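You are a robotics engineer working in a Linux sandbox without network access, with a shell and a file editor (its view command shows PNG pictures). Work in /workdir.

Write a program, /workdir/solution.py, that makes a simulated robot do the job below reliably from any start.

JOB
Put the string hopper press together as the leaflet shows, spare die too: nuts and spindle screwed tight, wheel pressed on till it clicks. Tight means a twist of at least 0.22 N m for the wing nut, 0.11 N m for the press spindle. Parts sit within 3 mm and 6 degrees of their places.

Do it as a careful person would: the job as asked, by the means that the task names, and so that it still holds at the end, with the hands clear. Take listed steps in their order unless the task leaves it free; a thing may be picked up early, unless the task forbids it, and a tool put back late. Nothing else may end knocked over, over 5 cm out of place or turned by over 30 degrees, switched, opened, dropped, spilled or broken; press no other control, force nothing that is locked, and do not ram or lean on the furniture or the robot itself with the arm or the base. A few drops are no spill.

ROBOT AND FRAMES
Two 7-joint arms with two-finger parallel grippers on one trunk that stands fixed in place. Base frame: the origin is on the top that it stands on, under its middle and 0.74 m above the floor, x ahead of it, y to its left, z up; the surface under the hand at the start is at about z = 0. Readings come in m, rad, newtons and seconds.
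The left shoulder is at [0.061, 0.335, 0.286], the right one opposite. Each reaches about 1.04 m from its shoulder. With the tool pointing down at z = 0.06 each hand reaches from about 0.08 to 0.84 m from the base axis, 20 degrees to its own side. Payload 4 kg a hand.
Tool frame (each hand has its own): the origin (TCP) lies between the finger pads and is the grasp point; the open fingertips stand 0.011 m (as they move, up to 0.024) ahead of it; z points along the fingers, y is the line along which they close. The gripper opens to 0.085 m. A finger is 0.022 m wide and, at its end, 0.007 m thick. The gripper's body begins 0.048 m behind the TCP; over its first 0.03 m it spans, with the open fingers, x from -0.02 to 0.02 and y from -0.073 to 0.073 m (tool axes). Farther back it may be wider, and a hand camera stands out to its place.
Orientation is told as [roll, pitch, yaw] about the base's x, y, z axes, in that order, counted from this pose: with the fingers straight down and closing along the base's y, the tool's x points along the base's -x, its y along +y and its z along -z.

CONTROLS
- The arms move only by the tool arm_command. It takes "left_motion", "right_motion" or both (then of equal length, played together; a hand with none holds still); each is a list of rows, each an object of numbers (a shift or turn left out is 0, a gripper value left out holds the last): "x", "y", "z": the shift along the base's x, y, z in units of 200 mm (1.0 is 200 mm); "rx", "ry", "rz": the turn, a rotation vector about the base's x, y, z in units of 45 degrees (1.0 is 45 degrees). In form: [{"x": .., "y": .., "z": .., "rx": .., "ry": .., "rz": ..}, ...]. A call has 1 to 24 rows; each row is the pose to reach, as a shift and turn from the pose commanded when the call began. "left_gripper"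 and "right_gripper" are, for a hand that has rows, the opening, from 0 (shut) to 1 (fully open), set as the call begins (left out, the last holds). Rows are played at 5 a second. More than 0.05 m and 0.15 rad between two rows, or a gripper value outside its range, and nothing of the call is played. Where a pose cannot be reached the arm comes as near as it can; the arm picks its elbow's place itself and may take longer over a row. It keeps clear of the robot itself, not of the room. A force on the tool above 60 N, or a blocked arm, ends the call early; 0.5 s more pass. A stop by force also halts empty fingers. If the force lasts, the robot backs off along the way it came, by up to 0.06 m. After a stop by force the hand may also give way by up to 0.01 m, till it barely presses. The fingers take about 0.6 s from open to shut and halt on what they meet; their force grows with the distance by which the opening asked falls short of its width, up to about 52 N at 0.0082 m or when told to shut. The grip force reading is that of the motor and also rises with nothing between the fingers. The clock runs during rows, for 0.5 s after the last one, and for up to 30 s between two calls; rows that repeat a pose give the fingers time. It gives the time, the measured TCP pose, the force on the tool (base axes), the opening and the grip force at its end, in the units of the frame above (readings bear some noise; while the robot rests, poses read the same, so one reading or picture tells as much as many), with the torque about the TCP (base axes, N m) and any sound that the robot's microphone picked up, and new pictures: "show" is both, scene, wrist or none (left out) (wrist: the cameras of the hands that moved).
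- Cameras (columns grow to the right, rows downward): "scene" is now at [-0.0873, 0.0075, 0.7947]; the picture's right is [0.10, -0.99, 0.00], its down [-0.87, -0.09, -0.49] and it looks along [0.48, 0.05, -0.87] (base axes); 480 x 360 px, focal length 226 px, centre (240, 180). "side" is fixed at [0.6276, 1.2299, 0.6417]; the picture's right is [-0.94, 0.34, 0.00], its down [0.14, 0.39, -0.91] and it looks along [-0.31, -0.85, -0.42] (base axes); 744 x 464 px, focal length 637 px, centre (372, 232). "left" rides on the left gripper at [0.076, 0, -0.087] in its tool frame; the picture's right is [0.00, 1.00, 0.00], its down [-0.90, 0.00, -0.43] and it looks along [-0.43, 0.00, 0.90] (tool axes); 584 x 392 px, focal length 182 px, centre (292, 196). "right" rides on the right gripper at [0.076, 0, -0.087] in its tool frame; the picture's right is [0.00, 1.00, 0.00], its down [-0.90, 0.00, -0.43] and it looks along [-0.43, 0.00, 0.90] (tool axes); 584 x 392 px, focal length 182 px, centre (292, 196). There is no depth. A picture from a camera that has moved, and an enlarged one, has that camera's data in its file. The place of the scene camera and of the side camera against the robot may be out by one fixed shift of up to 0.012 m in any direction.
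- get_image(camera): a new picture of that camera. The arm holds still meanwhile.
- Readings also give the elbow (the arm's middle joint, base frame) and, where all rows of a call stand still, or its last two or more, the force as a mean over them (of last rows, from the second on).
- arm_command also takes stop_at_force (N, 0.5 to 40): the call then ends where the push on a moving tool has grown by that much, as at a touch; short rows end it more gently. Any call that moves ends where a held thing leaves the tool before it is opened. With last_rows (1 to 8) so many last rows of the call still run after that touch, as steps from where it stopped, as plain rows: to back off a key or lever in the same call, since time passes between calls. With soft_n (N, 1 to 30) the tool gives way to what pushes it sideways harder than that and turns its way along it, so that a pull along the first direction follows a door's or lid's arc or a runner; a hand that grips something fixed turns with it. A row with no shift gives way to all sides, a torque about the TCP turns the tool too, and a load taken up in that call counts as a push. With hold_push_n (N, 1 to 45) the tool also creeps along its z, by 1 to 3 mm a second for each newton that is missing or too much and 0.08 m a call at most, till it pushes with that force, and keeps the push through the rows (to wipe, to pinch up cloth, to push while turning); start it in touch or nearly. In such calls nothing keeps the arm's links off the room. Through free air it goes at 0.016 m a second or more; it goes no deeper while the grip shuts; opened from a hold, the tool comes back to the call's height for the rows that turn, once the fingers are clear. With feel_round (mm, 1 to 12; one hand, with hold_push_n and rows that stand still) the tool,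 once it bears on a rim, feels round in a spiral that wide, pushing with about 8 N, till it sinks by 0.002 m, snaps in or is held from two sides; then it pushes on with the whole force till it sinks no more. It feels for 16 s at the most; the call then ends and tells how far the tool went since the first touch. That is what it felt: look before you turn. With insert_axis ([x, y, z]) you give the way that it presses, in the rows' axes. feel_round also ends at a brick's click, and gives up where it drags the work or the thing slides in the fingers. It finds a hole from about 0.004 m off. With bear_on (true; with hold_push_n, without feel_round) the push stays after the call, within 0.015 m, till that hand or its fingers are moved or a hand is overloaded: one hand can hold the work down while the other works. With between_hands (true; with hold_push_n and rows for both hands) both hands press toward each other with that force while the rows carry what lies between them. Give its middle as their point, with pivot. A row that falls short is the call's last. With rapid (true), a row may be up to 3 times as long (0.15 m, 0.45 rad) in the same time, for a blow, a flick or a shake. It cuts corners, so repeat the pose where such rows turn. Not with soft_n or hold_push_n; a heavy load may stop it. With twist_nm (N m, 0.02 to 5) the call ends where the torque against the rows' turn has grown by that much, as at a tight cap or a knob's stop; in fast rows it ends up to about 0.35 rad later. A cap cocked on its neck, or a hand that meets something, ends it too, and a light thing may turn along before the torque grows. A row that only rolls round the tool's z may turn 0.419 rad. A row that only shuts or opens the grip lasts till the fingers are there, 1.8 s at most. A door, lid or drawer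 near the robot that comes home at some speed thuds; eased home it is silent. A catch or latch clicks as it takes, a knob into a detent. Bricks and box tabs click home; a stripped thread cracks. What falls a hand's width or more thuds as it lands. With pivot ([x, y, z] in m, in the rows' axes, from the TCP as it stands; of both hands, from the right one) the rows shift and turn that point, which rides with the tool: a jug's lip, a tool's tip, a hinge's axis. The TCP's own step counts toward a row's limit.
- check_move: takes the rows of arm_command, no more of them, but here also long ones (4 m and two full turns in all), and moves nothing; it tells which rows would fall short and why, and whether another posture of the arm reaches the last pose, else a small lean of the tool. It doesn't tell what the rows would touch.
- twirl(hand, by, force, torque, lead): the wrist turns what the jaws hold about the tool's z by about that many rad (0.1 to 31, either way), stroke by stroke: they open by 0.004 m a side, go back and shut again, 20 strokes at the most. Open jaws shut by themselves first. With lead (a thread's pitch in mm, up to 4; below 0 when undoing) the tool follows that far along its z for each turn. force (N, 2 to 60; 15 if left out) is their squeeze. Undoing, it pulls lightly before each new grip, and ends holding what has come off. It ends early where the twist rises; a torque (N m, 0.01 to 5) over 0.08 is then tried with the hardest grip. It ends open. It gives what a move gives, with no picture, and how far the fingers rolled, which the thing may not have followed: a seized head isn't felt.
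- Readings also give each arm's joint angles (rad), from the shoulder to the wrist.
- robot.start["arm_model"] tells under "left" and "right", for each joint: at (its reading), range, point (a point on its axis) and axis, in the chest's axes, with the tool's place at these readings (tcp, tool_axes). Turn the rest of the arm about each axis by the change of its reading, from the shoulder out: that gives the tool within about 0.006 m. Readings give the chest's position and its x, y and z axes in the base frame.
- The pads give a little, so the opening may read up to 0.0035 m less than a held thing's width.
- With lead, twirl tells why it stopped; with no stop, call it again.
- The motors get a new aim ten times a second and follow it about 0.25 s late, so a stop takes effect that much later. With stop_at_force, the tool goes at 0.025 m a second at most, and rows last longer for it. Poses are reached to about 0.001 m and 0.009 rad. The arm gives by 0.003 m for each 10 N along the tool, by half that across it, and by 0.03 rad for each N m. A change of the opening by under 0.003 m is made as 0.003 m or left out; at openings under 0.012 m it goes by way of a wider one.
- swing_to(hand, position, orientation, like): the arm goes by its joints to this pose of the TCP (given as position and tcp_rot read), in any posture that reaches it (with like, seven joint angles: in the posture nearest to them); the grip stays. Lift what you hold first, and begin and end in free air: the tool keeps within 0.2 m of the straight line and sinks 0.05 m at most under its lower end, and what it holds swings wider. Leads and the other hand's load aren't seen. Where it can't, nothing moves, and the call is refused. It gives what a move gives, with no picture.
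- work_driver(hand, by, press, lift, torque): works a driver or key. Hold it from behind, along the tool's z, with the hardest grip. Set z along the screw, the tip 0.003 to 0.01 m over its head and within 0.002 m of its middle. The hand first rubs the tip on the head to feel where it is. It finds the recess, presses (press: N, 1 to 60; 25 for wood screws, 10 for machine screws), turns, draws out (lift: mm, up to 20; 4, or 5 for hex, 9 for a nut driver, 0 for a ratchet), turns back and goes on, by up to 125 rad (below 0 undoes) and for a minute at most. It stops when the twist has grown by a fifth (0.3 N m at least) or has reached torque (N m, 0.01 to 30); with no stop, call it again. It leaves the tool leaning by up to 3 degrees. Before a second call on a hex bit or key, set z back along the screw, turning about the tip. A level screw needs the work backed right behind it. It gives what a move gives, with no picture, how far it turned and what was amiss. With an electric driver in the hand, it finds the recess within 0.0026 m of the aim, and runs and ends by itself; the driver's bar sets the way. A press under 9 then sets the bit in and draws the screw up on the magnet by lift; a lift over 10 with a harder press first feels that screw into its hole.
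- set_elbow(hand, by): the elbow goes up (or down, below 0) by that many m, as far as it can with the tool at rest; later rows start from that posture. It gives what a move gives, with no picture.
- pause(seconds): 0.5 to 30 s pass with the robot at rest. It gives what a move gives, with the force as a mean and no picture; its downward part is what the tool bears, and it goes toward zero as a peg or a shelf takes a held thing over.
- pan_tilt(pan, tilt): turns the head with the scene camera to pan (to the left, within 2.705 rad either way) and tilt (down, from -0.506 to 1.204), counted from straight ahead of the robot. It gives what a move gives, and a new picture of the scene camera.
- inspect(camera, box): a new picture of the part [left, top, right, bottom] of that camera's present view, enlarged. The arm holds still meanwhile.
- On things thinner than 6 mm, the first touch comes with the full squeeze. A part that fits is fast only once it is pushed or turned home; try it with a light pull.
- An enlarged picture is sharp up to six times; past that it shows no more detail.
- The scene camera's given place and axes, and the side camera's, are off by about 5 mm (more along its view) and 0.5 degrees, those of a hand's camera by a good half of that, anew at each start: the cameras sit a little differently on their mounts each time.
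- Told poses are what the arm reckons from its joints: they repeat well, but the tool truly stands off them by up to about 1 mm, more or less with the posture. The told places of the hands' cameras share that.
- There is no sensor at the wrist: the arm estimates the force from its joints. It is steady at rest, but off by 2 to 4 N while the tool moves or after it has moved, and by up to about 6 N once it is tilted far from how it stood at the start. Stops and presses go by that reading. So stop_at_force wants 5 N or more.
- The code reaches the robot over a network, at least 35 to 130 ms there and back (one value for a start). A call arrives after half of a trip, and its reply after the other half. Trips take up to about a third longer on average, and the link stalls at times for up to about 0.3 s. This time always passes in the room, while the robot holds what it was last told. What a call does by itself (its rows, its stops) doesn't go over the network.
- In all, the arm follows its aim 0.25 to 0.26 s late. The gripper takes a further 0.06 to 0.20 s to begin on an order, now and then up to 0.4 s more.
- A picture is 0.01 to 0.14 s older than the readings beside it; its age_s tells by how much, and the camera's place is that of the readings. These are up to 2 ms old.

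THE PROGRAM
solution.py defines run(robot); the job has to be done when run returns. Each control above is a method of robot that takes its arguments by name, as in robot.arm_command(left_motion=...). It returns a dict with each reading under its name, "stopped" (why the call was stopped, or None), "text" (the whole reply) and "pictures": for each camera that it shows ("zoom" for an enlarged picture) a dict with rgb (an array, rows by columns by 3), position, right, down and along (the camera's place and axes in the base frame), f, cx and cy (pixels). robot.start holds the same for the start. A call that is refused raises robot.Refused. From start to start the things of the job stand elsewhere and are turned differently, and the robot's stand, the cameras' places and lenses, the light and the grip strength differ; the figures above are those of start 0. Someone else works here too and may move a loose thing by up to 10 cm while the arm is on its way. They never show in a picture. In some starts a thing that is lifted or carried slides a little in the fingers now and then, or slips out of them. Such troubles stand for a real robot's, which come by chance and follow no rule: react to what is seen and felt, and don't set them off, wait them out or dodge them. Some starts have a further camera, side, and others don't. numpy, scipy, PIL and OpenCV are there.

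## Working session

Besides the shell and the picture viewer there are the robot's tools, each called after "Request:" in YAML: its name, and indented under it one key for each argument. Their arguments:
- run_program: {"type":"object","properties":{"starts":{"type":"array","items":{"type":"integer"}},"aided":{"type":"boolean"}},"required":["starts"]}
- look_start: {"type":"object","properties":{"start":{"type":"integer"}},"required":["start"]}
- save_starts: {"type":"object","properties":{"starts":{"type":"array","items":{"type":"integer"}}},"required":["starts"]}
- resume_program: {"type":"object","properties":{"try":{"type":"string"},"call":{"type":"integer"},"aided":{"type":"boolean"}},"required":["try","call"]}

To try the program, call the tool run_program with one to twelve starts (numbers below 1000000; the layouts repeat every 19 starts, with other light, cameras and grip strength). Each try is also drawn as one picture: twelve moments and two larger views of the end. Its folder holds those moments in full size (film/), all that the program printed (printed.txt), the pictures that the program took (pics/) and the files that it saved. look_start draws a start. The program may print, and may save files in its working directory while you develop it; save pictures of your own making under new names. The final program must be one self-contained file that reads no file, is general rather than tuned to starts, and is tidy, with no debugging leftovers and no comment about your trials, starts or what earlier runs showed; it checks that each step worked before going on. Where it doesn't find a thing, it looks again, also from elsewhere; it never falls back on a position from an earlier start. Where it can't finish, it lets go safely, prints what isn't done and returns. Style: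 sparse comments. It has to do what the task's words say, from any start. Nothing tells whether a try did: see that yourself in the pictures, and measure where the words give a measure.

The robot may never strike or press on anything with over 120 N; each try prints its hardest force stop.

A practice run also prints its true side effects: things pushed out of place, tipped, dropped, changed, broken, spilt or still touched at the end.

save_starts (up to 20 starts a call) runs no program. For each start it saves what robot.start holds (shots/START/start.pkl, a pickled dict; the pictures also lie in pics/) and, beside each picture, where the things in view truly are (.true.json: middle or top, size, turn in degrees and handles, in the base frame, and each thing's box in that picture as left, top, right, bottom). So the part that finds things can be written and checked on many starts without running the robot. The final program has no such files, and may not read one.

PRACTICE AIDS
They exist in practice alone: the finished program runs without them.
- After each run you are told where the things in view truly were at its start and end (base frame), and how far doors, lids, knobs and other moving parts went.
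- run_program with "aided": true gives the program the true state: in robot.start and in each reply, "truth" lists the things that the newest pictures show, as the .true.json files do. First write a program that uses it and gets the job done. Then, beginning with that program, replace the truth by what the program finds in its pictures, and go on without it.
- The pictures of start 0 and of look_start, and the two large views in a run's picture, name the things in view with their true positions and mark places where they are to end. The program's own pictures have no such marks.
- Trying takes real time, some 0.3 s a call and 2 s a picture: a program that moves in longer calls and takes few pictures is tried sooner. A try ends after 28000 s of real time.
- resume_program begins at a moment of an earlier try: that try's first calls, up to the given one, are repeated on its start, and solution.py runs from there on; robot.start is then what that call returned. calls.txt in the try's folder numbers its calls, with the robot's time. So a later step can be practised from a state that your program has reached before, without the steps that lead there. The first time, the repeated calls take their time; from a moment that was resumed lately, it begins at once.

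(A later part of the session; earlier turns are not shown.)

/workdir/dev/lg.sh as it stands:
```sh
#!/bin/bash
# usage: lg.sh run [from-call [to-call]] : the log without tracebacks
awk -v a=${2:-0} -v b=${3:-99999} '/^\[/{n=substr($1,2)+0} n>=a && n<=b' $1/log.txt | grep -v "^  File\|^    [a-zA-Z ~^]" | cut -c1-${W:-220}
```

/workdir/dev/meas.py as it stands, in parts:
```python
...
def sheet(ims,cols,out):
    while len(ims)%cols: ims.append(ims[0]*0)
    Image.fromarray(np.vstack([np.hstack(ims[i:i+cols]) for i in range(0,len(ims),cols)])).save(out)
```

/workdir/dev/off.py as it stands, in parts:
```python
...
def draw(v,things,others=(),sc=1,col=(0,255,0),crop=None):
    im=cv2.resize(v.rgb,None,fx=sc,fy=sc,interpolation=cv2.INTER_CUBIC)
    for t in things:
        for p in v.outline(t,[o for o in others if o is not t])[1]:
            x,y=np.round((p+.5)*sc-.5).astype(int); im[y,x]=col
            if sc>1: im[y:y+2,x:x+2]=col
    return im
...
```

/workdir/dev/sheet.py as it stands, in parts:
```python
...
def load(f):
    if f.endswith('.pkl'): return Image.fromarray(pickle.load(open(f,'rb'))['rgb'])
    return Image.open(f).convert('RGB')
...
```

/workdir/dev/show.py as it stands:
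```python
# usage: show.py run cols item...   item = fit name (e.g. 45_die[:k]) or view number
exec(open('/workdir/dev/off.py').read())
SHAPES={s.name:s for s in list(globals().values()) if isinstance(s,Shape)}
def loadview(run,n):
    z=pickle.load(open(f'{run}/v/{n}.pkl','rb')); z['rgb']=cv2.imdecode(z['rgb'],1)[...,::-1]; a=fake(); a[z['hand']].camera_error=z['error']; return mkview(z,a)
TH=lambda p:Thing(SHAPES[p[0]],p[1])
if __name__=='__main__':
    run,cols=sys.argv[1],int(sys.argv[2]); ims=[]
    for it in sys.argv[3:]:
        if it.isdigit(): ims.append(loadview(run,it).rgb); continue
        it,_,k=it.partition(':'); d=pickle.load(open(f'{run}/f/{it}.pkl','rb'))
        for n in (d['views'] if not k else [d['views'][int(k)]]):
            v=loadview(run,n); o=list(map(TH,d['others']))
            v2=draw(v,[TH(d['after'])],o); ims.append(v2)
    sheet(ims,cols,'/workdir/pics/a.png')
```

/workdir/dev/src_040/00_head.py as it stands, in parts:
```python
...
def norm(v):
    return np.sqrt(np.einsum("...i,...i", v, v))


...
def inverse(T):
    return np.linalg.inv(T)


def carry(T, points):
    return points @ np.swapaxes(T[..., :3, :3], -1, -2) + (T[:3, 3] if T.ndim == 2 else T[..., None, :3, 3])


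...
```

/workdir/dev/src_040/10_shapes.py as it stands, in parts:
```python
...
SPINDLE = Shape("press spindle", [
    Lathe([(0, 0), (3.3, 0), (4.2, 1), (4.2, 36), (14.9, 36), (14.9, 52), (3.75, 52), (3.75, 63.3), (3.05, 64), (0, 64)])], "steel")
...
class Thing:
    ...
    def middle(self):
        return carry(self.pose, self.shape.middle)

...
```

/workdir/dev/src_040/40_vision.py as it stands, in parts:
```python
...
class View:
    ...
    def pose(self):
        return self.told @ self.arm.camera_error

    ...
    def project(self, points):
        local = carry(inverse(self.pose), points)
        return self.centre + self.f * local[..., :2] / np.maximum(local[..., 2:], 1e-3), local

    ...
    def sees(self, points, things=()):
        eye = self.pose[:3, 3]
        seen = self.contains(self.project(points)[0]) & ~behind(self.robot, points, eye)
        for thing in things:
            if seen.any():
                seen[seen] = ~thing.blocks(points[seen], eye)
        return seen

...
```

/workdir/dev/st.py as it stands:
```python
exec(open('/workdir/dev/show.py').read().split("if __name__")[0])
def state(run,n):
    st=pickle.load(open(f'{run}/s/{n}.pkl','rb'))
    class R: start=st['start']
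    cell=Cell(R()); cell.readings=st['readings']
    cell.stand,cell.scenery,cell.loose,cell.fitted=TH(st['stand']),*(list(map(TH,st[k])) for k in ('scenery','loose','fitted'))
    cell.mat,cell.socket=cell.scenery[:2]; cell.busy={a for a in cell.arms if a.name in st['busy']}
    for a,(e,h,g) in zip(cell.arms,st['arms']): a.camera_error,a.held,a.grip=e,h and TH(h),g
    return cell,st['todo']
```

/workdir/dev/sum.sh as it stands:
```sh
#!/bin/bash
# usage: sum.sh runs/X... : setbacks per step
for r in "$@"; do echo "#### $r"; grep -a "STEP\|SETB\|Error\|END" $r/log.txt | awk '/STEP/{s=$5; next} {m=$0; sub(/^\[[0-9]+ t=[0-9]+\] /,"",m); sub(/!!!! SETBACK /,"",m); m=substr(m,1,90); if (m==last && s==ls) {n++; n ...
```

Request:
resume_program:
  try: "040_start66"
  call: 542

```text
start 66: the program ran to its end; ended at 1273 s after 105 calls; force stops 0; side effects: none; picture: runs/041_start66/film.png
truly, at the start (base frame, m): press stand middle [0.324, 0.016, 0.101], turned -95.0 degrees; steel catch dish middle [0.484, 0.438, 0.018], turned -93.0 degrees; short spacer middle [0.092, 0.215, 0.02], turned 81.0 degrees; long spacer middle [0.167, 0.402, 0.05], turned -150.0 degrees; short spacer middle [0.25, 0.454, 0.03], turned 12.0 degrees; long spacer middle [0.211, 0.178, 0.05], turned 163.0 degrees; barrel bracket middle [0.423, -0.268, 0.028], turned -90.0 degrees; brass noodle die middle [0.16, 0.303, 0.019], turned -136.0 degrees; copper star die middle [0.29, 0.356, 0.019], turned -90.0 degrees; brass barrel middle [0.376, 0.302, 0.041], turned -90.0 degrees; wooden piston middle [0.335, 0.193, 0.036], turned 8.0 degrees; top bridge middle [0.333, -0.269, 0.03], turned -90.0 degrees; wing nut middle [0.148, -0.335, 0.019], turned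 -156.0 degrees; wing nut middle [0.092, -0.112, 0.009], turned 53.0 degrees; press spindle middle [0.151, 0.09, 0.025], turned 112.0 degrees; black hand wheel middle [0.251, -0.224, 0.019], turned 71.0 degrees
truly, at the end (base frame, m): press stand middle [0.324, 0.016, 0.101], turned -95.0 degrees; steel catch dish middle [0.355, 0.015, 0.038], turned -168.0 degrees; short spacer middle [0.348, -0.067, 0.048], turned -13.0 degrees; long spacer middle [0.348, -0.066, 0.12], turned -169.0 degrees; short spacer middle [0.361, 0.093, 0.048], turned -82.0 degrees; long spacer middle [0.361, 0.093, 0.12], turned 133.0 degrees; barrel bracket middle [0.354, 0.014, 0.074], turned -95.0 degrees; brass noodle die middle [0.354, 0.014, 0.077], turned -145.0 degrees; copper star die middle [0.279, 0.08, 0.037], turned -140.0 degrees; brass barrel middle [0.353, 0.014, 0.103], turned -134.0 degrees; wooden piston middle [0.354, 0.014, 0.124], turned -27.0 degrees; top bridge middle [0.355, 0.014, 0.168], turned -95.0 degrees; wing nut middle [0.153, -0.339, 0.019], turned -149.0 degrees; wing nut middle [0.361, 0.093, 0.187], turned 79.0 degrees; press spindle middle [0.355, 0.014, 0.184], turned 71.0 degrees; black hand wheel middle [0.355, 0.014, 0.213], turned 103.0 degrees
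```

```bash
cd /workdir; dev/sum.sh runs/040_start66 runs/041_start66 | head -30; W=170 dev/lg.sh runs/040_start66 277 300; cat runs/041_start66/printed.txt | head
```

```text
#### runs/040_start66
  [291 step 11 swing_to was refused: it found no way there; nothing moved
  [546 step 13 the press spindle is not where it was seen
     x4
  [589 step 13 the press spindle was not found
     x3
  [644 step 13 the press spindle is not where it was seen
  [649 step 13 the press spindle was not found
     x3
  [711 step 13 the press spindle is not where it was seen
     x4
  [757 step 13 the press spindle was not found
  [759 step 13 END
#### runs/041_start66
  [548 step 13 the press spindle is not where it was seen
  [592 step 13 something is in the left hand's way
  [647 step 14 END
[277 t=424] upright top bridge score 0.45 n 413 d [-0.   0.1 -0.1] foot 149.9 yaw 86 tilt 0.3
[277 t=424] ==== STEP 11 wing nut
[277 t=424] plan wing nut cpu 2.6 from [  94.7 -113.9    8.5] to press stand [361.9  93.  184. ] left 3.10 w 12 z [-0.1, -0.98, -0.14] at [18.7 18.2 21.9]
[278 t=428]     arm_c l [0 0 0 0 0 0] {'left_gripper': 0.353} -> [282.5 673.8 358.3] F [ 1.9 -0.7 -0.2] T [28. 30. 14.] o 31.5 ff 0.0 j7 -2.297  
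[279 t=430]     swing r   -> [ 437.5 -320.6  468.6] F [2.8 0.3 0.1] T [ 10.  36. -25.] o 41.6 ff 0.0 j7 -2.313  
[280 t=433]     swing r   -> [ 284.2 -674.   357.1] F [2.5 0.1 2.8] T [ 1. 28. -7.] o 41.6 ff 0.2 j7 -2.208  
[281 t=436]     swing l   -> [427.1 175.9 399.3] F [ 0.4  1.7 -0.2] T [-9. 18.  7.] o 31.5 ff 0.2 j7 -1.623  
[282 t=438]     swing l   -> [ 125.1 -104.9   85.5] F [ 2.3 -0.3  0. ] T [12. 39.  2.] o 31.5 ff 0.1 j7 -0.962  
[283 t=438] sight_loose wing nut [283] score 0.62 n 286 d [-2.   2.1 -0.2] r [-0.2  0.1  1.5] at [  92.6 -111.8    8.3] tilt 90.0
[284 t=440]     arm_c l [ -9.2   2.5 -39.6  -0.2   0.1   1.7] {'stop_at_force': 9} -> [ 116.1 -102.2   45.9] F [ 1.4 -1.   1.4] T [25. 25. 25.] o 31.5 ff 0.0 j7 -0.962  
[285 t=440] sight_loose wing nut [285] score 0.64 n 226 d [0.1 0.3 0.1] r [ 0.3 -0.2 -0.7] at [  92.7 -111.5    8.4] tilt 90.0
[286 t=442]     arm_c l [ -3.7  -0.4 -19.5  -0.   -0.1  -1. ] {'stop_at_force': 9} -> [ 112.  -103.4   26.3] F [1.2 0.1 0.8] T [ 3. 27. 16.] o 31.5 ff 0.2 j7 -0.941  
[287 t=443]     arm_c l [ 0.4  0.8  0.1  0.1 -0.1  0. ]  -> [ 113.1 -102.2   26.3] F [ 0.8 -0.4  0.2] T [11. 18.  8.] o 31.5 ff 0.0 j7 -0.937  
[288 t=444]     arm_c l [0 0 0 0 0 0] {'left_gripper': 0.0} -> [ 113.2 -102.2   26.4] F [ 0.7 -0.5  0.7] T [16. 17.  6.] o 12.3 ff 41.9 j7 -0.937  
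[289 t=445]     arm_c l [ 0.   0.  60.5  0.   0.   0. ]  -> [ 112.7 -102.    87.8] F [ 0.1 -0.3 -2. ] T [ 32.   7. -17.] o 12.3 ff 42.1 j7 -1.0  
[290 t=445] sight_held wing nut [290] score 0.66 n 80 d [ 0.8 -0.3 -0.5] r [-0.1  1.  -1.7] at [  93.2 -111.1   70.1] tilt 89.2
[291 t=446]     swing l   -> [131.2 -71.   99.1] F [ 1.  -1.8 -1.3] T [ 48.  10. -28.] o 12.3 ff 41.8 j7 -0.944  
[291 t=446] !!!! SETBACK swing_to was refused: it found no way there; nothing moved
[292 t=446] REFUSED swing_to swing_to was refused: it found no way there; nothing moved
[293 t=448]     swing l   -> [ 186.8 -262.2  152.9] F [-0.4  1.3 -1.1] T [-14.  10.  -1.] o 12.3 ff 42.1 j7 -0.766  
[294 t=451]     swing l   -> [ 319.  -290.3  227.1] F [-0.6  0.1 -0.9] T [ 10. -10.   4.] o 12.3 ff 41.5 j7 -0.469  
[295 t=455]     swing l   -> [308.7  28.2 248.8] F [ 1.3 -1.4 -0.7] T [  9. -27.  24.] o 12.3 ff 42.3 j7 -0.058  
[296 t=457]     swing l   -> [336.6   6.1 252.2] F [0.  0.4 0.1] T [-22. -15.   0.] o 12.3 ff 41.5 j7 -0.023  
[297 t=457] sight_stand press stand [297] score 0.63 n 148 d [-1.8  0.5  0.2] r [ 0.  0. -0.] at [324.   16.1 104.2] tilt 0.0
[298 t=458]     arm_c l [ -0.   89.7 -14.7  -0.1   0.2   0.2]  -> [336.   95.9 238. ] F [-0.4 -1.3 -0.1] T [-13. -21.  19.] o 12.3 ff 42.2 j7 -0.227  
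[299 t=460]     arm_c l [  0.6  -0.1 -11.5   0.3  -0.2  -0.2] {'stop_at_force': 9} -> [337.1  95.9 226.2] F [ 0.5 -0.7  2.1] T [-37.   7.  30.] o 12.3 ff 41.4 j7 -0.25  
[300 t=460] sight_held wing nut [300] score 0.72 n 87 d [0.4 0.4 0.3] r [-0.1 -0.6 -0.7] at [362.8  93.3 215.4] tilt 1.0
```

View /workdir/runs/040_start66/film/11_1386s.png

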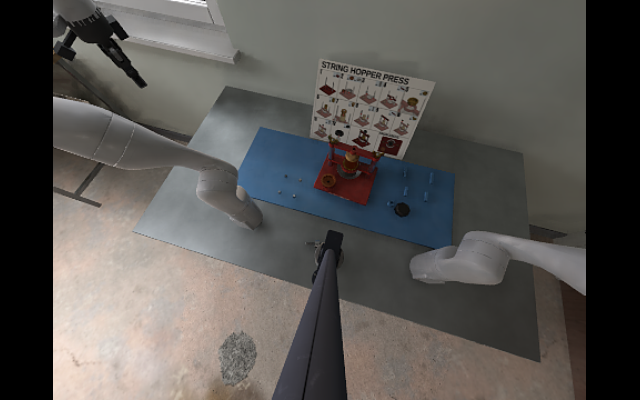

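```bash
cd /workdir; W=200 dev/lg.sh runs/041_start66 548 625 | cut -c1-190
```

```text
[548 t=934] sight_loose press spindle [548] score 0.10 n 383 d [1.8 0.8 0.5] r [0.  0.  1.7] at [151.6  90.9  25.2] tilt 90.0
[548 t=934] !!!! SETBACK the press spindle is not where it was seen
[549 t=936]     arm_c l [0 0 0 0 0 0] {'left_gripper': 1.0} -> [284.2 674.  357.9] F [ 2.  -2.1  1.1] T [51. 31. 13.] o 85.1 ff 0.1 j7 2.447  
[550 t=939]     swing r   -> [ 370.6 -170.   362. ] F [1.2 0.8 1.7] T [-12.  19. -22.] o 46.7 ff 0.1 j7 -1.803  
[551 t=942]     swing r   -> [ 260.  -666.7  358. ] F [ 1.1 -0.3  3. ] T [  7.   5. -19.] o 46.7 ff 0.1 j7 -1.759  
[552 t=944]     swing l   -> [376.1 333.7 419.7] F [0.5 0.5 0.9] T [ 10.  14. -11.] o 85.1 ff 0.1 j7 2.487  
[553 t=946]     swing l   -> [251.   40.2 296.1] F [ 0.8 -0.4 -0.7] T [13. 29. -2.] o 85.1 ff 0.0 j7 2.574  
[555 t=948]     swing l   -> [250.6 140.4 296.7] F [ 1.1 -1.9  0.1] T [23.  2. -9.] o 85.1 ff 0.0 j7 2.63  
[556 t=948] update press spindle [554, 556] score 0.12 n 164 d [2.3 1.8 0.3] r [ 0.   0.  -3.9] at [152.   91.9  25. ] tilt 90.0
[556 t=948] find_parts ['press spindle'] [554, 556] cpu 1 
  found      press spindle 0.46 [173.9  99.4  25. ] tilt 90
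[556 t=948] ==== STEP 13 press spindle
[556 t=948] plan press spindle cpu 0.6 from [173.9  99.4  25. ] to top bridge [355.7  13.3 161.5] right 2.50 w 30 z [-1.0, 0.0, -0.0] at [15.8  0.  44. ]
[557 t=950]     arm_c r [0 0 0 0 0 0] {'right_gripper': 0.562} -> [ 260.3 -666.4  358.1] F [ 1.  -0.3  3.2] T [  7.   1. -18.] o 46.7 ff 0.0 j7 -1.759  
[558 t=953]     swing l   -> [284.  674.5 357.6] F [ 1.1 -2.3  0. ] T [46.  0.  2.] o 85.1 ff 0.0 j7 2.45  
[559 t=956]     swing r   -> [ 402.3 -195.   383.3] F [1.9 1.  1.7] T [-16.  14. -19.] o 46.7 ff 0.1 j7 -1.847  
[560 t=958]     swing r   -> [177.9  88.5 100.5] F [3.2 2.3 2.8] T [-38.  33. -14.] o 46.7 ff 0.0 j7 -1.861  
[561 t=958] sight_loose press spindle [561] score 0.38 n 349 d [ 0.5 -0.5 -0.1] r [0.  0.  0.9] at [174.4  99.   24.9] tilt 90.0
[562 t=961]     arm_c r [  1.3  -0.5 -39.8   0.    0.2   0.8] {'stop_at_force': 9} -> [180.2  88.1  60.9] F [2.5 0.2 1.8] T [-2. 27. -9.] o 46.7 ff 0.1 j7 -1.766  
[563 t=961] sight_loose press spindle [563] score 0.42 n 342 d [ 0.2  0.2 -0.2] r [ 0.   0.  -0.8] at [174.6  99.1  24.7] tilt 90.0
[564 t=962]     arm_c r [ -1.   -0.  -20.4   0.   -0.3  -0.9] {'stop_at_force': 9} -> [179.   88.   40.5] F [3.5 0.2 2.3] T [-20.  37. -10.] o 46.7 ff 0.1 j7 -1.766  
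[565 t=963]     arm_c r [0 0 0 0 0 0] {'right_gripper': 0.0} -> [178.8  88.   40.4] F [3.6 0.4 2.6] T [-22.  37. -10.] o 30.0 ff 42.5 j7 -1.766  
[566 t=964]     arm_c r [ 0.  0. 60.  0.  0.  0.]  -> [179.1  87.4 101. ] F [ 4.  -0.5 -0.1] T [  7.  42. -17.] o 30.0 ff 41.8 j7 -1.854  
[567 t=964] sight_held press spindle [567] score 0.50 n 335 d [-0.2 -0.4  0.1] r [ 0.  -0.3 -0. ] at [175.2  98.9  85.2] tilt 90.2
[568 t=967]     swing r   -> [189.2 240.3 370.5] F [1.7 0.2 0.3] T [-32.  -4.   7.] o 30.0 ff 41.9 j7 -1.375  
[569 t=972]     swing r   -> [292.9 193.1 539.4] F [ 0.1  1.1 -1.1] T [-19. -19. -26.] o 29.6 ff 41.8 j7 -0.899  
[570 t=977]     swing r   -> [384.6 -25.  262.2] F [ 4.4 -1.4 -0.4] T [  9.  23. -12.] o 29.6 ff 41.3 j7 0.037  
[571 t=978]     swing r   -> [340.4  18.  258.9] F [ 4.  -0.8 -1.8] T [ 17. -60. -25.] o 29.6 ff 41.5 j7 0.347  
[572 t=978] sight_stand press stand [572] score 0.00 n 0 d [0. 0. 0.] r [0. 0. 0.] at [325.8  15.6 104. ] tilt 0.0
[573 t=979]     arm_c r [ 0.1 -0.2  0.1  0.2  0.1  0.1]  -> [340.6  17.7 259. ] F [ 3.9 -0.8 -1.8] T [ 16. -61. -24.] o 29.6 ff 41.7 j7 0.346  
[574 t=981]     arm_c r [ -0.1   0.1 -27.    0.1   0.1   0.1] {'stop_at_force': 9} -> [340.2  17.8 232.3] F [1.9 0.  1.9] T [18.  9. -1.] o 29.6 ff 41.5 j7 0.297  
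[575 t=981] sight_held press spindle [575] score 0.54 n 282 d [0.3 0.4 1.1] r [-0.   0.3 -0.6] at [356.2  12.6 220.5] tilt 0.8
[575 t=981] line_up top bridge [575] score 0.25 n 233 d [ 0.8 -0.5  0. ] r [0. 0. 0.] at [356.6  12.8 168. ] tilt 0.0
[576 t=982]     arm_c r [-0.6  0.5 -0.5  0.7 -0.3 -0.1]  -> [340.1  17.8 232.2] F [ 2.3 -0.4  1.4] T [10. 14. -3.] o 29.6 ff 41.5 j7 0.283  
[577 t=983]     arm_c r [ -0.   -0.  -27.9   0.    0.    0. ] {'stop_at_force': 10} -> [340.5  18.4 206.1] F [ 3.  -0.9  6.8] T [-15.  -8.  -8.] o 30.0 ff 41.5 j7 0.243  
[578 t=985]     arm_c r [0 0 0 0 0 0] {'right_gripper': 0.482} -> [340.5  18.4 206. ] F [ 2.5 -1.7  1.8] T [  3. -15.  -6.] o 41.6 ff 0.0 j7 0.243  
[579 t=988]     arm_c r [-56.7  19.8  -0.1   0.    0.    0. ] {'stop_at_force': 12} -> [282.6  38.4 203.7] F [ 2.8 -0.2  0.8] T [ 18. -17. -20.] o 41.6 ff 0.1 j7 0.284  
[580 t=988] upright press spindle score 0.54 n 304 d [0.4 0.2 1. ] foot 152.5 yaw 161 tilt 0.4
[581 t=989]     arm_c l [0 0 0 0 0 0] {'left_gripper': 0.529} -> [284.  673.8 357.5] F [ 0.8 -1.5  0.1] T [31.  8. -5.] o 45.2 ff 0.1 j7 2.449  
[582 t=992]     swing r   -> [ 415.2 -282.3  510.3] F [2.1 0.3 2.7] T [ 21.  16. -43.] o 41.6 ff 0.0 j7 0.272  
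[583 t=995]     swing r   -> [ 281.7 -674.4  357.8] F [1.9 0.7 2.1] T [ -7.  25. -11.] o 41.6 ff 0.0 j7 0.262  
[584 t=997]     swing l   -> [423.6 345.9 445. ] F [ 0.2 -0.9  0.4] T [10.  0.  7.] o 45.2 ff 0.1 j7 2.499  
[585 t=999]     swing l   -> [355.8  12.9 285.1] F [ 0.3 -1.3 -0.2] T [19.  6.  4.] o 45.2 ff 0.1 j7 2.498  
[586 t=999] upright press spindle score 0.55 n 312 d [-0.7  1.3 -0.3] foot 151.2 yaw 161 tilt 0.0
[587 t=1002]     arm_c l [ -0.8   1.6 -61.2  -0.1   0.1   0. ] {'stop_at_force': 9} -> [354.4  15.  224.3] F [ 0.8 -1.5  1.6] T [25.  3. 13.] o 45.2 ff 0.1 j7 2.522  
[588 t=1003]     arm_c l [ 0.6 -0.5 -0.4 -0.   0.1  0. ]  -> [355.9  14.4 223.8] F [ 0.3 -1.4  0.8] T [22.  0.  4.] o 45.2 ff 0.2 j7 2.532  
[589 t=1004]     arm_c l [-0.9  0.1  0.1  0.2 -0.4 -0.1]  -> [354.6  14.  223.5] F [ 1.1 -0.1  0.2] T [22. 18. 11.] o 45.2 ff 0.0 j7 2.52  
[590 t=1020]     twirl l  {'by': 25, 'force': 30, 'torque': 0.25, 'lead': 1.25} -> [329.   14.4 216.2] F [ 0.3 -1.4  0.1] T [21. 28.  9.] o 0.0 ff 32.3 j7 -0.354 STOP the grip shut on nothin
[591 t=1020] upright press spindle score 0.53 n 309 d [ 0.7 -0.2  6.6] foot 150.5 yaw 161 tilt 0.0
[592 t=1022]     arm_c l [26.6 -0.1  7.  -0.7 -1.   0.1] {'stop_at_force': 9} -> [329.   14.3 216.4] F [ 0.1 -1.4  0.1] T [25. 20.  2.] o 0.0 ff 32.2 j7 -0.349 STOP stopped in row 1 (left ha
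[592 t=1022] !!!! SETBACK something is in the left hand's way
[593 t=1023]     arm_c l [0 0 0 0 0 0] {'left_gripper': 1.0} -> [329.6  14.6 216.3] F [ 0.7 -1.8 -0.9] T [21.  8.  0.] o 84.7 ff 0.1 j7 -0.361  
[594 t=1025]     swing l   -> [284.5  -9.8 296.3] F [ 1.1 -0.5 -0.5] T [ 35.   4. -17.] o 84.7 ff 0.1 j7 -0.405  
[596 t=1027]     swing l   -> [285.   89.7 296.1] F [ 1.2 -2.1 -1.8] T [42.  7. 22.] o 84.7 ff 0.2 j7 -0.731  
[597 t=1027] find_parts [] [595, 597] cpu 0
[597 t=1027] ==== STEP 13 press spindle
[598 t=1028]     arm_c l [0 0 0 0 0 0] {'left_gripper': 0.529} -> [285.   89.7 296. ] F [ 1.4 -2.3 -1.6] T [46.  8. 22.] o 44.8 ff 0.0 j7 -0.731  
[599 t=1031]     swing l   -> [355.5  14.3 284.3] F [0.2 0.8 0.2] T [-10.   0.  26.] o 44.8 ff 0.0 j7 -0.766  
[600 t=1031] upright press spindle score 0.55 n 312 d [-0.1 -0.2  0.1] foot 150.6 yaw 161 tilt 0.0
[601 t=1034]     arm_c l [  0.   -0.1 -61.   -0.    0.1   0. ] {'stop_at_force': 9} -> [355.6  14.1 223.1] F [ 0.5 -0.7  1.8] T [17.  4.  9.] o 44.8 ff 0.0 j7 -0.717  
[602 t=1099]     twirl l  {'by': 25, 'force': 30, 'torque': 0.25, 'lead': 1.25} -> [354.3  14.  219.5] F [ 0.5 -0.2 -1.2] T [ 6. 12.  4.] o 44.8 ff 0.1 j7 2.372  fingers rolled: 16.406 | str
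[603 t=1099] upright press spindle score 0.56 n 312 d [-1.1  0.8  0.5] foot 147.4 yaw 161 tilt 0.0
[604 t=1100]     arm_c l [ 0.1  0.9  0.7 -0.1  0.5 -0.2]  -> [354.2  15.  220.6] F [ 0.4 -1.7 -0.2] T [26.  8.  0.] o 44.8 ff 0.1 j7 2.381  
[605 t=1161]     twirl l  {'by': 25, 'force': 30, 'torque': 0.25, 'lead': 1.25} -> [354.6  13.8 217.3] F [ 0.9 -0.9 -0.7] T [14. 16. -5.] o 44.8 ff 0.0 j7 3.058  fingers rolled: 13.614 | str
[606 t=1161] upright press spindle score 0.56 n 312 d [ 0.9  0.  -0.1] foot 144.0 yaw 161 tilt 0.0
[607 t=1162]     arm_c l [ 0.7  1.2 -0.6 -0.1  0.7 -0.1]  -> [355.1  14.9 216.5] F [ 0.6 -1.4  0.9] T [26.  1.  6.] o 44.8 ff 0.1 j7 3.068  
[608 t=1214]     twirl l  {'by': 25, 'force': 30, 'torque': 0.25, 'lead': 1.25} -> [354.9  13.8 214.8] F [ 1.6 -0.7 -0.7] T [17. 11.  9.] o 44.5 ff 0.0 j7 0.635 STOP the twist at the wrist r
[609 t=1214] upright press spindle score 0.65 n 312 d [-0.4 -1.1 -0.4] foot 141.9 yaw 161 tilt 0.0
[610 t=1215]     arm_c l [ 0.   0.1 -0.2  0.  -0.6  0.2]  -> [355.   13.8 214.6] F [ 1.  -0.3 -0.9] T [15. 12.  1.] o 44.5 ff 0.1 j7 0.618  
[611 t=1226]     twirl l  {'by': 25, 'force': 30, 'torque': 0.25, 'lead': 1.25} -> [354.7  14.  214.8] F [ 0.7  0.  -0.7] T [21. 17. 13.] o 44.8 ff 0.0 j7 0.705 STOP the twist at the wrist r
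[612 t=1230]     arm_c l [ 0.1 -0.1 60.   0.   0.   0. ] {'stop_at_force': 12} -> [354.3  13.8 274.7] F [ 1.2 -1.6 -1.8] T [ 37.  22. -15.] o 44.8 ff 0.0 j7 0.747  
[613 t=1230] upright press spindle score 0.62 n 312 d [0.1 0.4 0.1] foot 142.2 yaw 161 tilt 0.0
[613 t=1230] ==== STEP 14 hand wheel
[613 t=1230] plan hand wheel cpu 0.4 from [ 253.  -225.8   18.8] to press spindle [355.   14.3 205.6] left 1.08 w 56 z [0.0, 0.0, -1.0] at [ 0.   0.  21.5]
[614 t=1231]     arm_c l [0 0 0 0 0 0] {'left_gripper': 0.871} -> [354.3  13.8 274.7] F [ 1.2 -1.7 -1.9] T [ 37.  22. -15.] o 74.9 ff 0.0 j7 0.747  
[615 t=1234]     swing l   -> [ 252.3 -225.8   91.4] F [ 1.6 -0.6  0.1] T [21. 16.  0.] o 74.9 ff 0.0 j7 0.864  
[616 t=1234] sight_loose hand wheel [616] score 0.61 n 569 d [-2.2  1.9  1.2] r [-0.   0.   0.8] at [ 250.8 -223.9   20. ] tilt 0.0
[617 t=1236]     arm_c l [ -1.5   1.9 -38.9   0.1  -0.1   0.9] {'stop_at_force': 9} -> [ 251.4 -223.4   51.8] F [ 1.6 -0.6  1. ] T [14. 20. 23.] o 74.9 ff 0.0 j7 0.827  
[618 t=1236] sight_loose hand wheel [618] score 0.63 n 566 d [-0.5 -0.5 -0.1] r [-0.  -0.   0.2] at [ 250.3 -224.4   19.9] tilt 0.0
[619 t=1238]     arm_c l [ -1.1  -1.  -19.4  -0.4   0.2   0.1] {'stop_at_force': 9} -> [ 249.9 -225.2   32.4] F [ 1.3 -1.3  1.2] T [20. 14. 28.] o 74.9 ff 0.1 j7 0.824  
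[620 t=1238]     arm_c l [ 0.4  0.8 -0.   0.3 -0.2  0.1]  -> [ 250.6 -223.6   32.8] F [ 0.8 -1.6 -0.3] T [29.  5. 16.] o 74.9 ff 0.0 j7 0.81  
[621 t=1239]     arm_c l [-0.3 -0.8 -0.4  0.1  0.3 -0.4]  -> [ 251.  -224.7   31.7] F [ 0.3  0.1 -1.1] T [ 8. -3. 12.] o 74.9 ff 0.1 j7 0.827  
[622 t=1240]     arm_c l [0 0 0 0 0 0] {'left_gripper': 0.0} -> [ 250.1 -225.    33.1] F [ 0.4  0.2 -1.5] T [12. -8.  7.] o 53.6 ff 41.8 j7 0.841  
[623 t=1242]     arm_c l [ 0.  0. 60.  0.  0.  0.]  -> [ 250.1 -225.4   93.1] F [ 1.3 -0.8 -1.1] T [ 12.  16. -11.] o 53.6 ff 41.7 j7 0.859  
[624 t=1242] sight_held hand wheel [624] score 0.62 n 614 d [-0.7  0.   0.4] r [0.  0.  0.1] at [ 250.7 -224.3   79.5] tilt 0.0
[625 t=1244]     swing l   -> [ 296.2 -248.4   97.2] F [-0.2 -0.1 -0.7] T [ -4.   1. -13.] o 53.6 ff 41.4 j7 0.942  
```

```bash
cd /workdir; grep -a "^\[590 \|^\[602 \|^\[605 " runs/041_start66/log.txt | cut -c1-700; grep -a "^ *590\b" runs/041_start66/calls.txt | cut -c1-500; echo; cat runs/03[689]_*/log.txt runs/040_*/log.txt | grep -a " twirl " | sed 's/.*j7 [-0-9.]* *//' | cut -c1-28 | sed 's/[0-9.]\+/N/g' | sort | uniq -c; sed -n 1,60p dev/trace.py
```

```text
[590 t=1020]     twirl l  {'by': 25, 'force': 30, 'torque': 0.25, 'lead': 1.25} -> [329.   14.4 216.2] F [ 0.3 -1.4  0.1] T [21. 28.  9.] o 0.0 ff 32.3 j7 -0.354 STOP the grip shut on nothing fingers rolled: 0.0 | strokes: 0
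[602 t=1099]     twirl l  {'by': 25, 'force': 30, 'torque': 0.25, 'lead': 1.25} -> [354.3  14.  219.5] F [ 0.5 -0.2 -1.2] T [ 6. 12.  4.] o 44.8 ff 0.1 j7 2.372  fingers rolled: 16.406 | strokes: 6
[605 t=1161]     twirl l  {'by': 25, 'force': 30, 'torque': 0.25, 'lead': 1.25} -> [354.6  13.8 217.3] F [ 0.9 -0.9 -0.7] T [14. 16. -5.] o 44.8 ff 0.0 j7 3.058  fingers rolled: 13.614 | strokes: 5
590 1020.3 s twirl

     56 STOP the twist at the wrist 
     53 fingers rolled: N | str
      5 fingers rolled: N | stro


# ---- dev harness
import pickle, time, traceback, base64, zlib, os, inspect as _inspect
np.set_printoptions(precision=1, suppress=True, linewidth=200)
_LOG = open("log.txt", "w")
_N = dict(calls=0, pics=0, cell=None, depth=0)
def log(*a):
    c = _N["cell"]
    print(f"[{_N['calls']} t={c.readings['time_s'] if c else 0:.0f}]", *a, file=_LOG, flush=True)
_call = Cell.call
def _traced_call(self, control, **k):
    _N["cell"] = self
    try:
        r = _call(self, control, **k)
    except Exception as e:
        _N["calls"] += 1; log("REFUSED", control, e); raise
    _N["calls"] += 1
    if control not in ("inspect",):
        h = k.get("hand") or ("left" if "left_motion" in k else "right")
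        rows = k.get(h + "_motion")
        last = np.array([rows[-1].get(n, 0) for n in ("x", "y", "z", "rx", "ry", "rz")]) * [200, 200, 200, 45, 45, 45] if rows else ""
        opts = {a: (round(b, 3) if isinstance(b, float) else b) for a, b in k.items() if not a.endswith("motion") and a not in ("hand", "position", "like", "orientation")}
        txt = [l for l in r["text"].split("\n") if not any(l.startswith(p) for p in ("left_", "right_", "time_s", "chest", "head"))]
        log("   ", control[:5], h[0], last, opts or "", "->", np.array(r[h + "_position"]) * 1e3, "F", np.array(r[h + "_force"]), "T", np.array(r[h + "_ft_torque"]) * 100,
            "o", round(r[h + "_opening"] * 1e3, 1), "ff", r[h + "_finger_force"], "j7", r[h + "_joint angles"][6], "STOP " + r["stopped"][:140] if r["stopped"] else "", " | ".join(l for l in txt if not l.startswith("stopped"))[:400] if (r["stopped"] or control == "twirl" or "feel_round" in k or "hear" in r["text"] or "sound" in r["text"].lower()) else "")
    return r
Cell.call = _traced_call
def dumpview(v):
    return dict(rgb=v.rgb, f=v.f, cx=v.centre[0] + .5, cy=v.centre[1] + .5, position=v.told[:3, 3], right=v.told[:3, 0], down=v.told[:3, 1],
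                along=v.told[:3, 2], hand=v.arm.name, tool=v.tool_, opening=v.opening_, q=v.q_, error=v.arm.camera_error)
_vinit = View.__init__
def _vi(self, picture, arm):
    _vinit(self, picture, arm); self.tool_, self.opening_, self.q_ = arm.tool, arm.opening, [a.joints for a in arm.cell.arms]
    self.n_ = _N["calls"]
    z = dumpview(self); z["rgb"] = cv2.imencode(".jpg", self.rgb[..., ::-1], [1, 96])[1]
    os.makedirs("v", exist_ok=True); pickle.dump(z, open(f"v/{self.n_}.pkl", "wb"))
View.__init__ = _vi
def _plain(t): return (t.shape.name, t.pose)
def _fitlog(f):
    def g(thing, views, *a, **k):
        _N["depth"] += 1
        try: r = f(thing, views, *a, **k)
        finally: _N["depth"] -= 1
        views = [v for v in views if v]
        if _N["depth"] == 0 and views:
            who = _inspect.stack()[1].function
            axes = views[0].tool_[:3, :3] if who == "sight_held" else np.eye(3)
            log(who, thing.shape.name, [v.n_ for v in views], f"score {r.score:.2f} n {r.count}", "d", (r.thing.middle - thing.middle) @ axes * 1e3, "r", rotvec(r.thing.pose[:3, :3] @ thing.pose[:3, :3].T) @ axes / DEG, "at", r.thing.middle * 1e3, "tilt %.1f" % (angle_between(r.thing.axis, Z) / DEG))
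            c = _N["cell"]
            os.makedirs("f", exist_ok=True)
            pickle.dump(dict(views=[v.n_ for v in views], before=_plain(thing), after=_plain(r.thing), others=[_plain(t) for t in c.obstacles(thing) + [a.held for a in c.arms if a.held and a.held is not thing]]), open(f"f/{_N['calls']}_{thing.shape.name.split()[-1]}.pkl", "wb"))
        return r
    return g
def _quiet(f):
    def g(*a, **k):
        _N["depth"] += 1; t0 = time.process_time()
        try: r = f(*a, **k)
        finally: _N["depth"] -= 1
        if f.__name__ == "find_parts": log("find_parts", [s.name for s in a[0]] if len(a[0]) < 6 else len(a[0]), [v.n_ for v in a[1]], "cpu %.0f" % (time.process_time() - t0), *(f"\n  found      {x.thing.shape.name} {x.score:.2f} {x.thing.middle * 1e3} tilt {angle_between(x.thing.axis, Z) / DEG:.0f}" for x in r))
```

```bash
cd /workdir; for r in runs/039_* runs/040_*; do grep -a -B1 " twirl " $r/log.txt | grep -av "^--" | awk '/arm_c|twirl/{for(i=1;i<=NF;i++) if($i=="j7") j=$(i+1)} /twirl/{printf "%s>%s ", p, j} {p=j} END{print ""}' ; done; python3 - <<'E'
import pickle
for n in (586,591):
    z=pickle.load(open(f'/workdir/runs/041_start66/v/{n}.pkl','rb')); print(z['q'][0], z['tool'].round(3))
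E
```

```text
2.543>2.379 2.381>3.053 3.063>1.428 1.426>1.534 
-1.712>-2.847 -2.843>-2.822 -2.822>-0.482 -0.485>-0.602 
2.534>3.067 3.018>3.061 3.021>1.506 1.513>1.641 
2.096>3.007 2.991>2.976 2.983>1.194 1.21>1.302 
1.457>-2.649 -2.639>-2.646 -2.646>-0.323 -0.319>-0.396 
0.045>2.93 2.923>3.007 2.997>2.998 3.004>1.63 1.63>1.73 
2.285>3.065 3.028>3.06 3.037>1.314 1.309>1.372 
-0.386>2.553 2.555>2.937 2.925>2.583 2.571>-0.335 -0.337>-0.218 

2.063>-2.695 -2.698>-2.71 -2.707>0.229 0.223>0.11 
0.525>2.923 2.939>2.932 2.939>0.696 0.691>0.798 
2.178>3.06 3.039>3.063 3.005>1.173 1.182>1.319 
0.661>3.014 3.002>3.002 2.979>0.211 0.211>0.325 
-0.492>3.065 3.028>3.065 3.03>1.445 1.449>1.566 
2.616>-2.334 -2.334>-2.683 -2.676>-0.236 -0.236>-0.349 
0.707>2.89 2.883>2.88 2.894>0.775 0.785>0.899 

1.381>2.419 2.419>3.06 3.046>1.028 1.037>1.114 

1.03>-2.601 -2.615>-3.058 -3.042>-0.386 -0.379>-0.489 
-2.166>-2.751 -2.752>-2.737 -2.74>-0.513 -0.511>-0.592 
2.1>3.03 3.012>3.012 2.997>1.147 1.155>1.271 
1.941>-2.801 -2.815>-3.063 -3.04>-0.845 -0.845>-0.962 
0.942>-2.628 -2.627>-2.637 -2.637>-0.808 -0.815>-0.93 
[ 1.199  0.339  0.531  1.557 -0.173  1.293  2.498] [[-1.    -0.     0.002  0.356]
 [ 0.     1.     0.001  0.013]
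 [-0.002  0.001 -1.     0.285]
 [ 0.     0.     0.     1.   ]]
[ 1.59   0.52   1.096  1.752 -0.492  1.203 -0.354] [[ 1.    -0.001 -0.017  0.329]
 [-0.    -1.     0.012  0.014]
 [-0.017 -0.012 -1.     0.216]
 [ 0.     0.     0.     1.   ]]
```

```bash
cd /tmp/scratch; cat > m3.py <<'E'
exec(open('/workdir/dev/st.py').read())
import os
run='/workdir/runs/040_start66'
cell,todo=state(run,32)
sp=[p for p in cell.loose if p.shape is SPINDLE][0]
print('local',carry(inverse(cell.mat.pose),sp.middle), cell.mat.pose[:3,:3].T@sp.axis)
ims=[]
for n in sorted(int(f[:-4]) for f in os.listdir(run+'/v')):
    if n>546: break
    v=loadview(run,n)
    if v.sees(sp.points).mean()>0.8:
        uv=v.project(sp.middle[None])[0][0]; s=v.f/norm(sp.middle-v.pose[:3,3])*0.07
        im=cv2.warpAffine(draw(v,[sp]),np.array([[100/s,0,100-uv[0]*100/s],[0,100/s,100-uv[1]*100/s]]),(200,200))
        cv2.putText(im,str(n),(5,20),0,0.7,(255,255,0),2); ims.append(im)
print(len(ims)); sheet(ims[-18:],6,'/workdir/pics/a.png')
E
python3 m3.py
```

```text
local [-0.158  0.071  0.015] [ 0.326 -0.946  0.   ]
15
```

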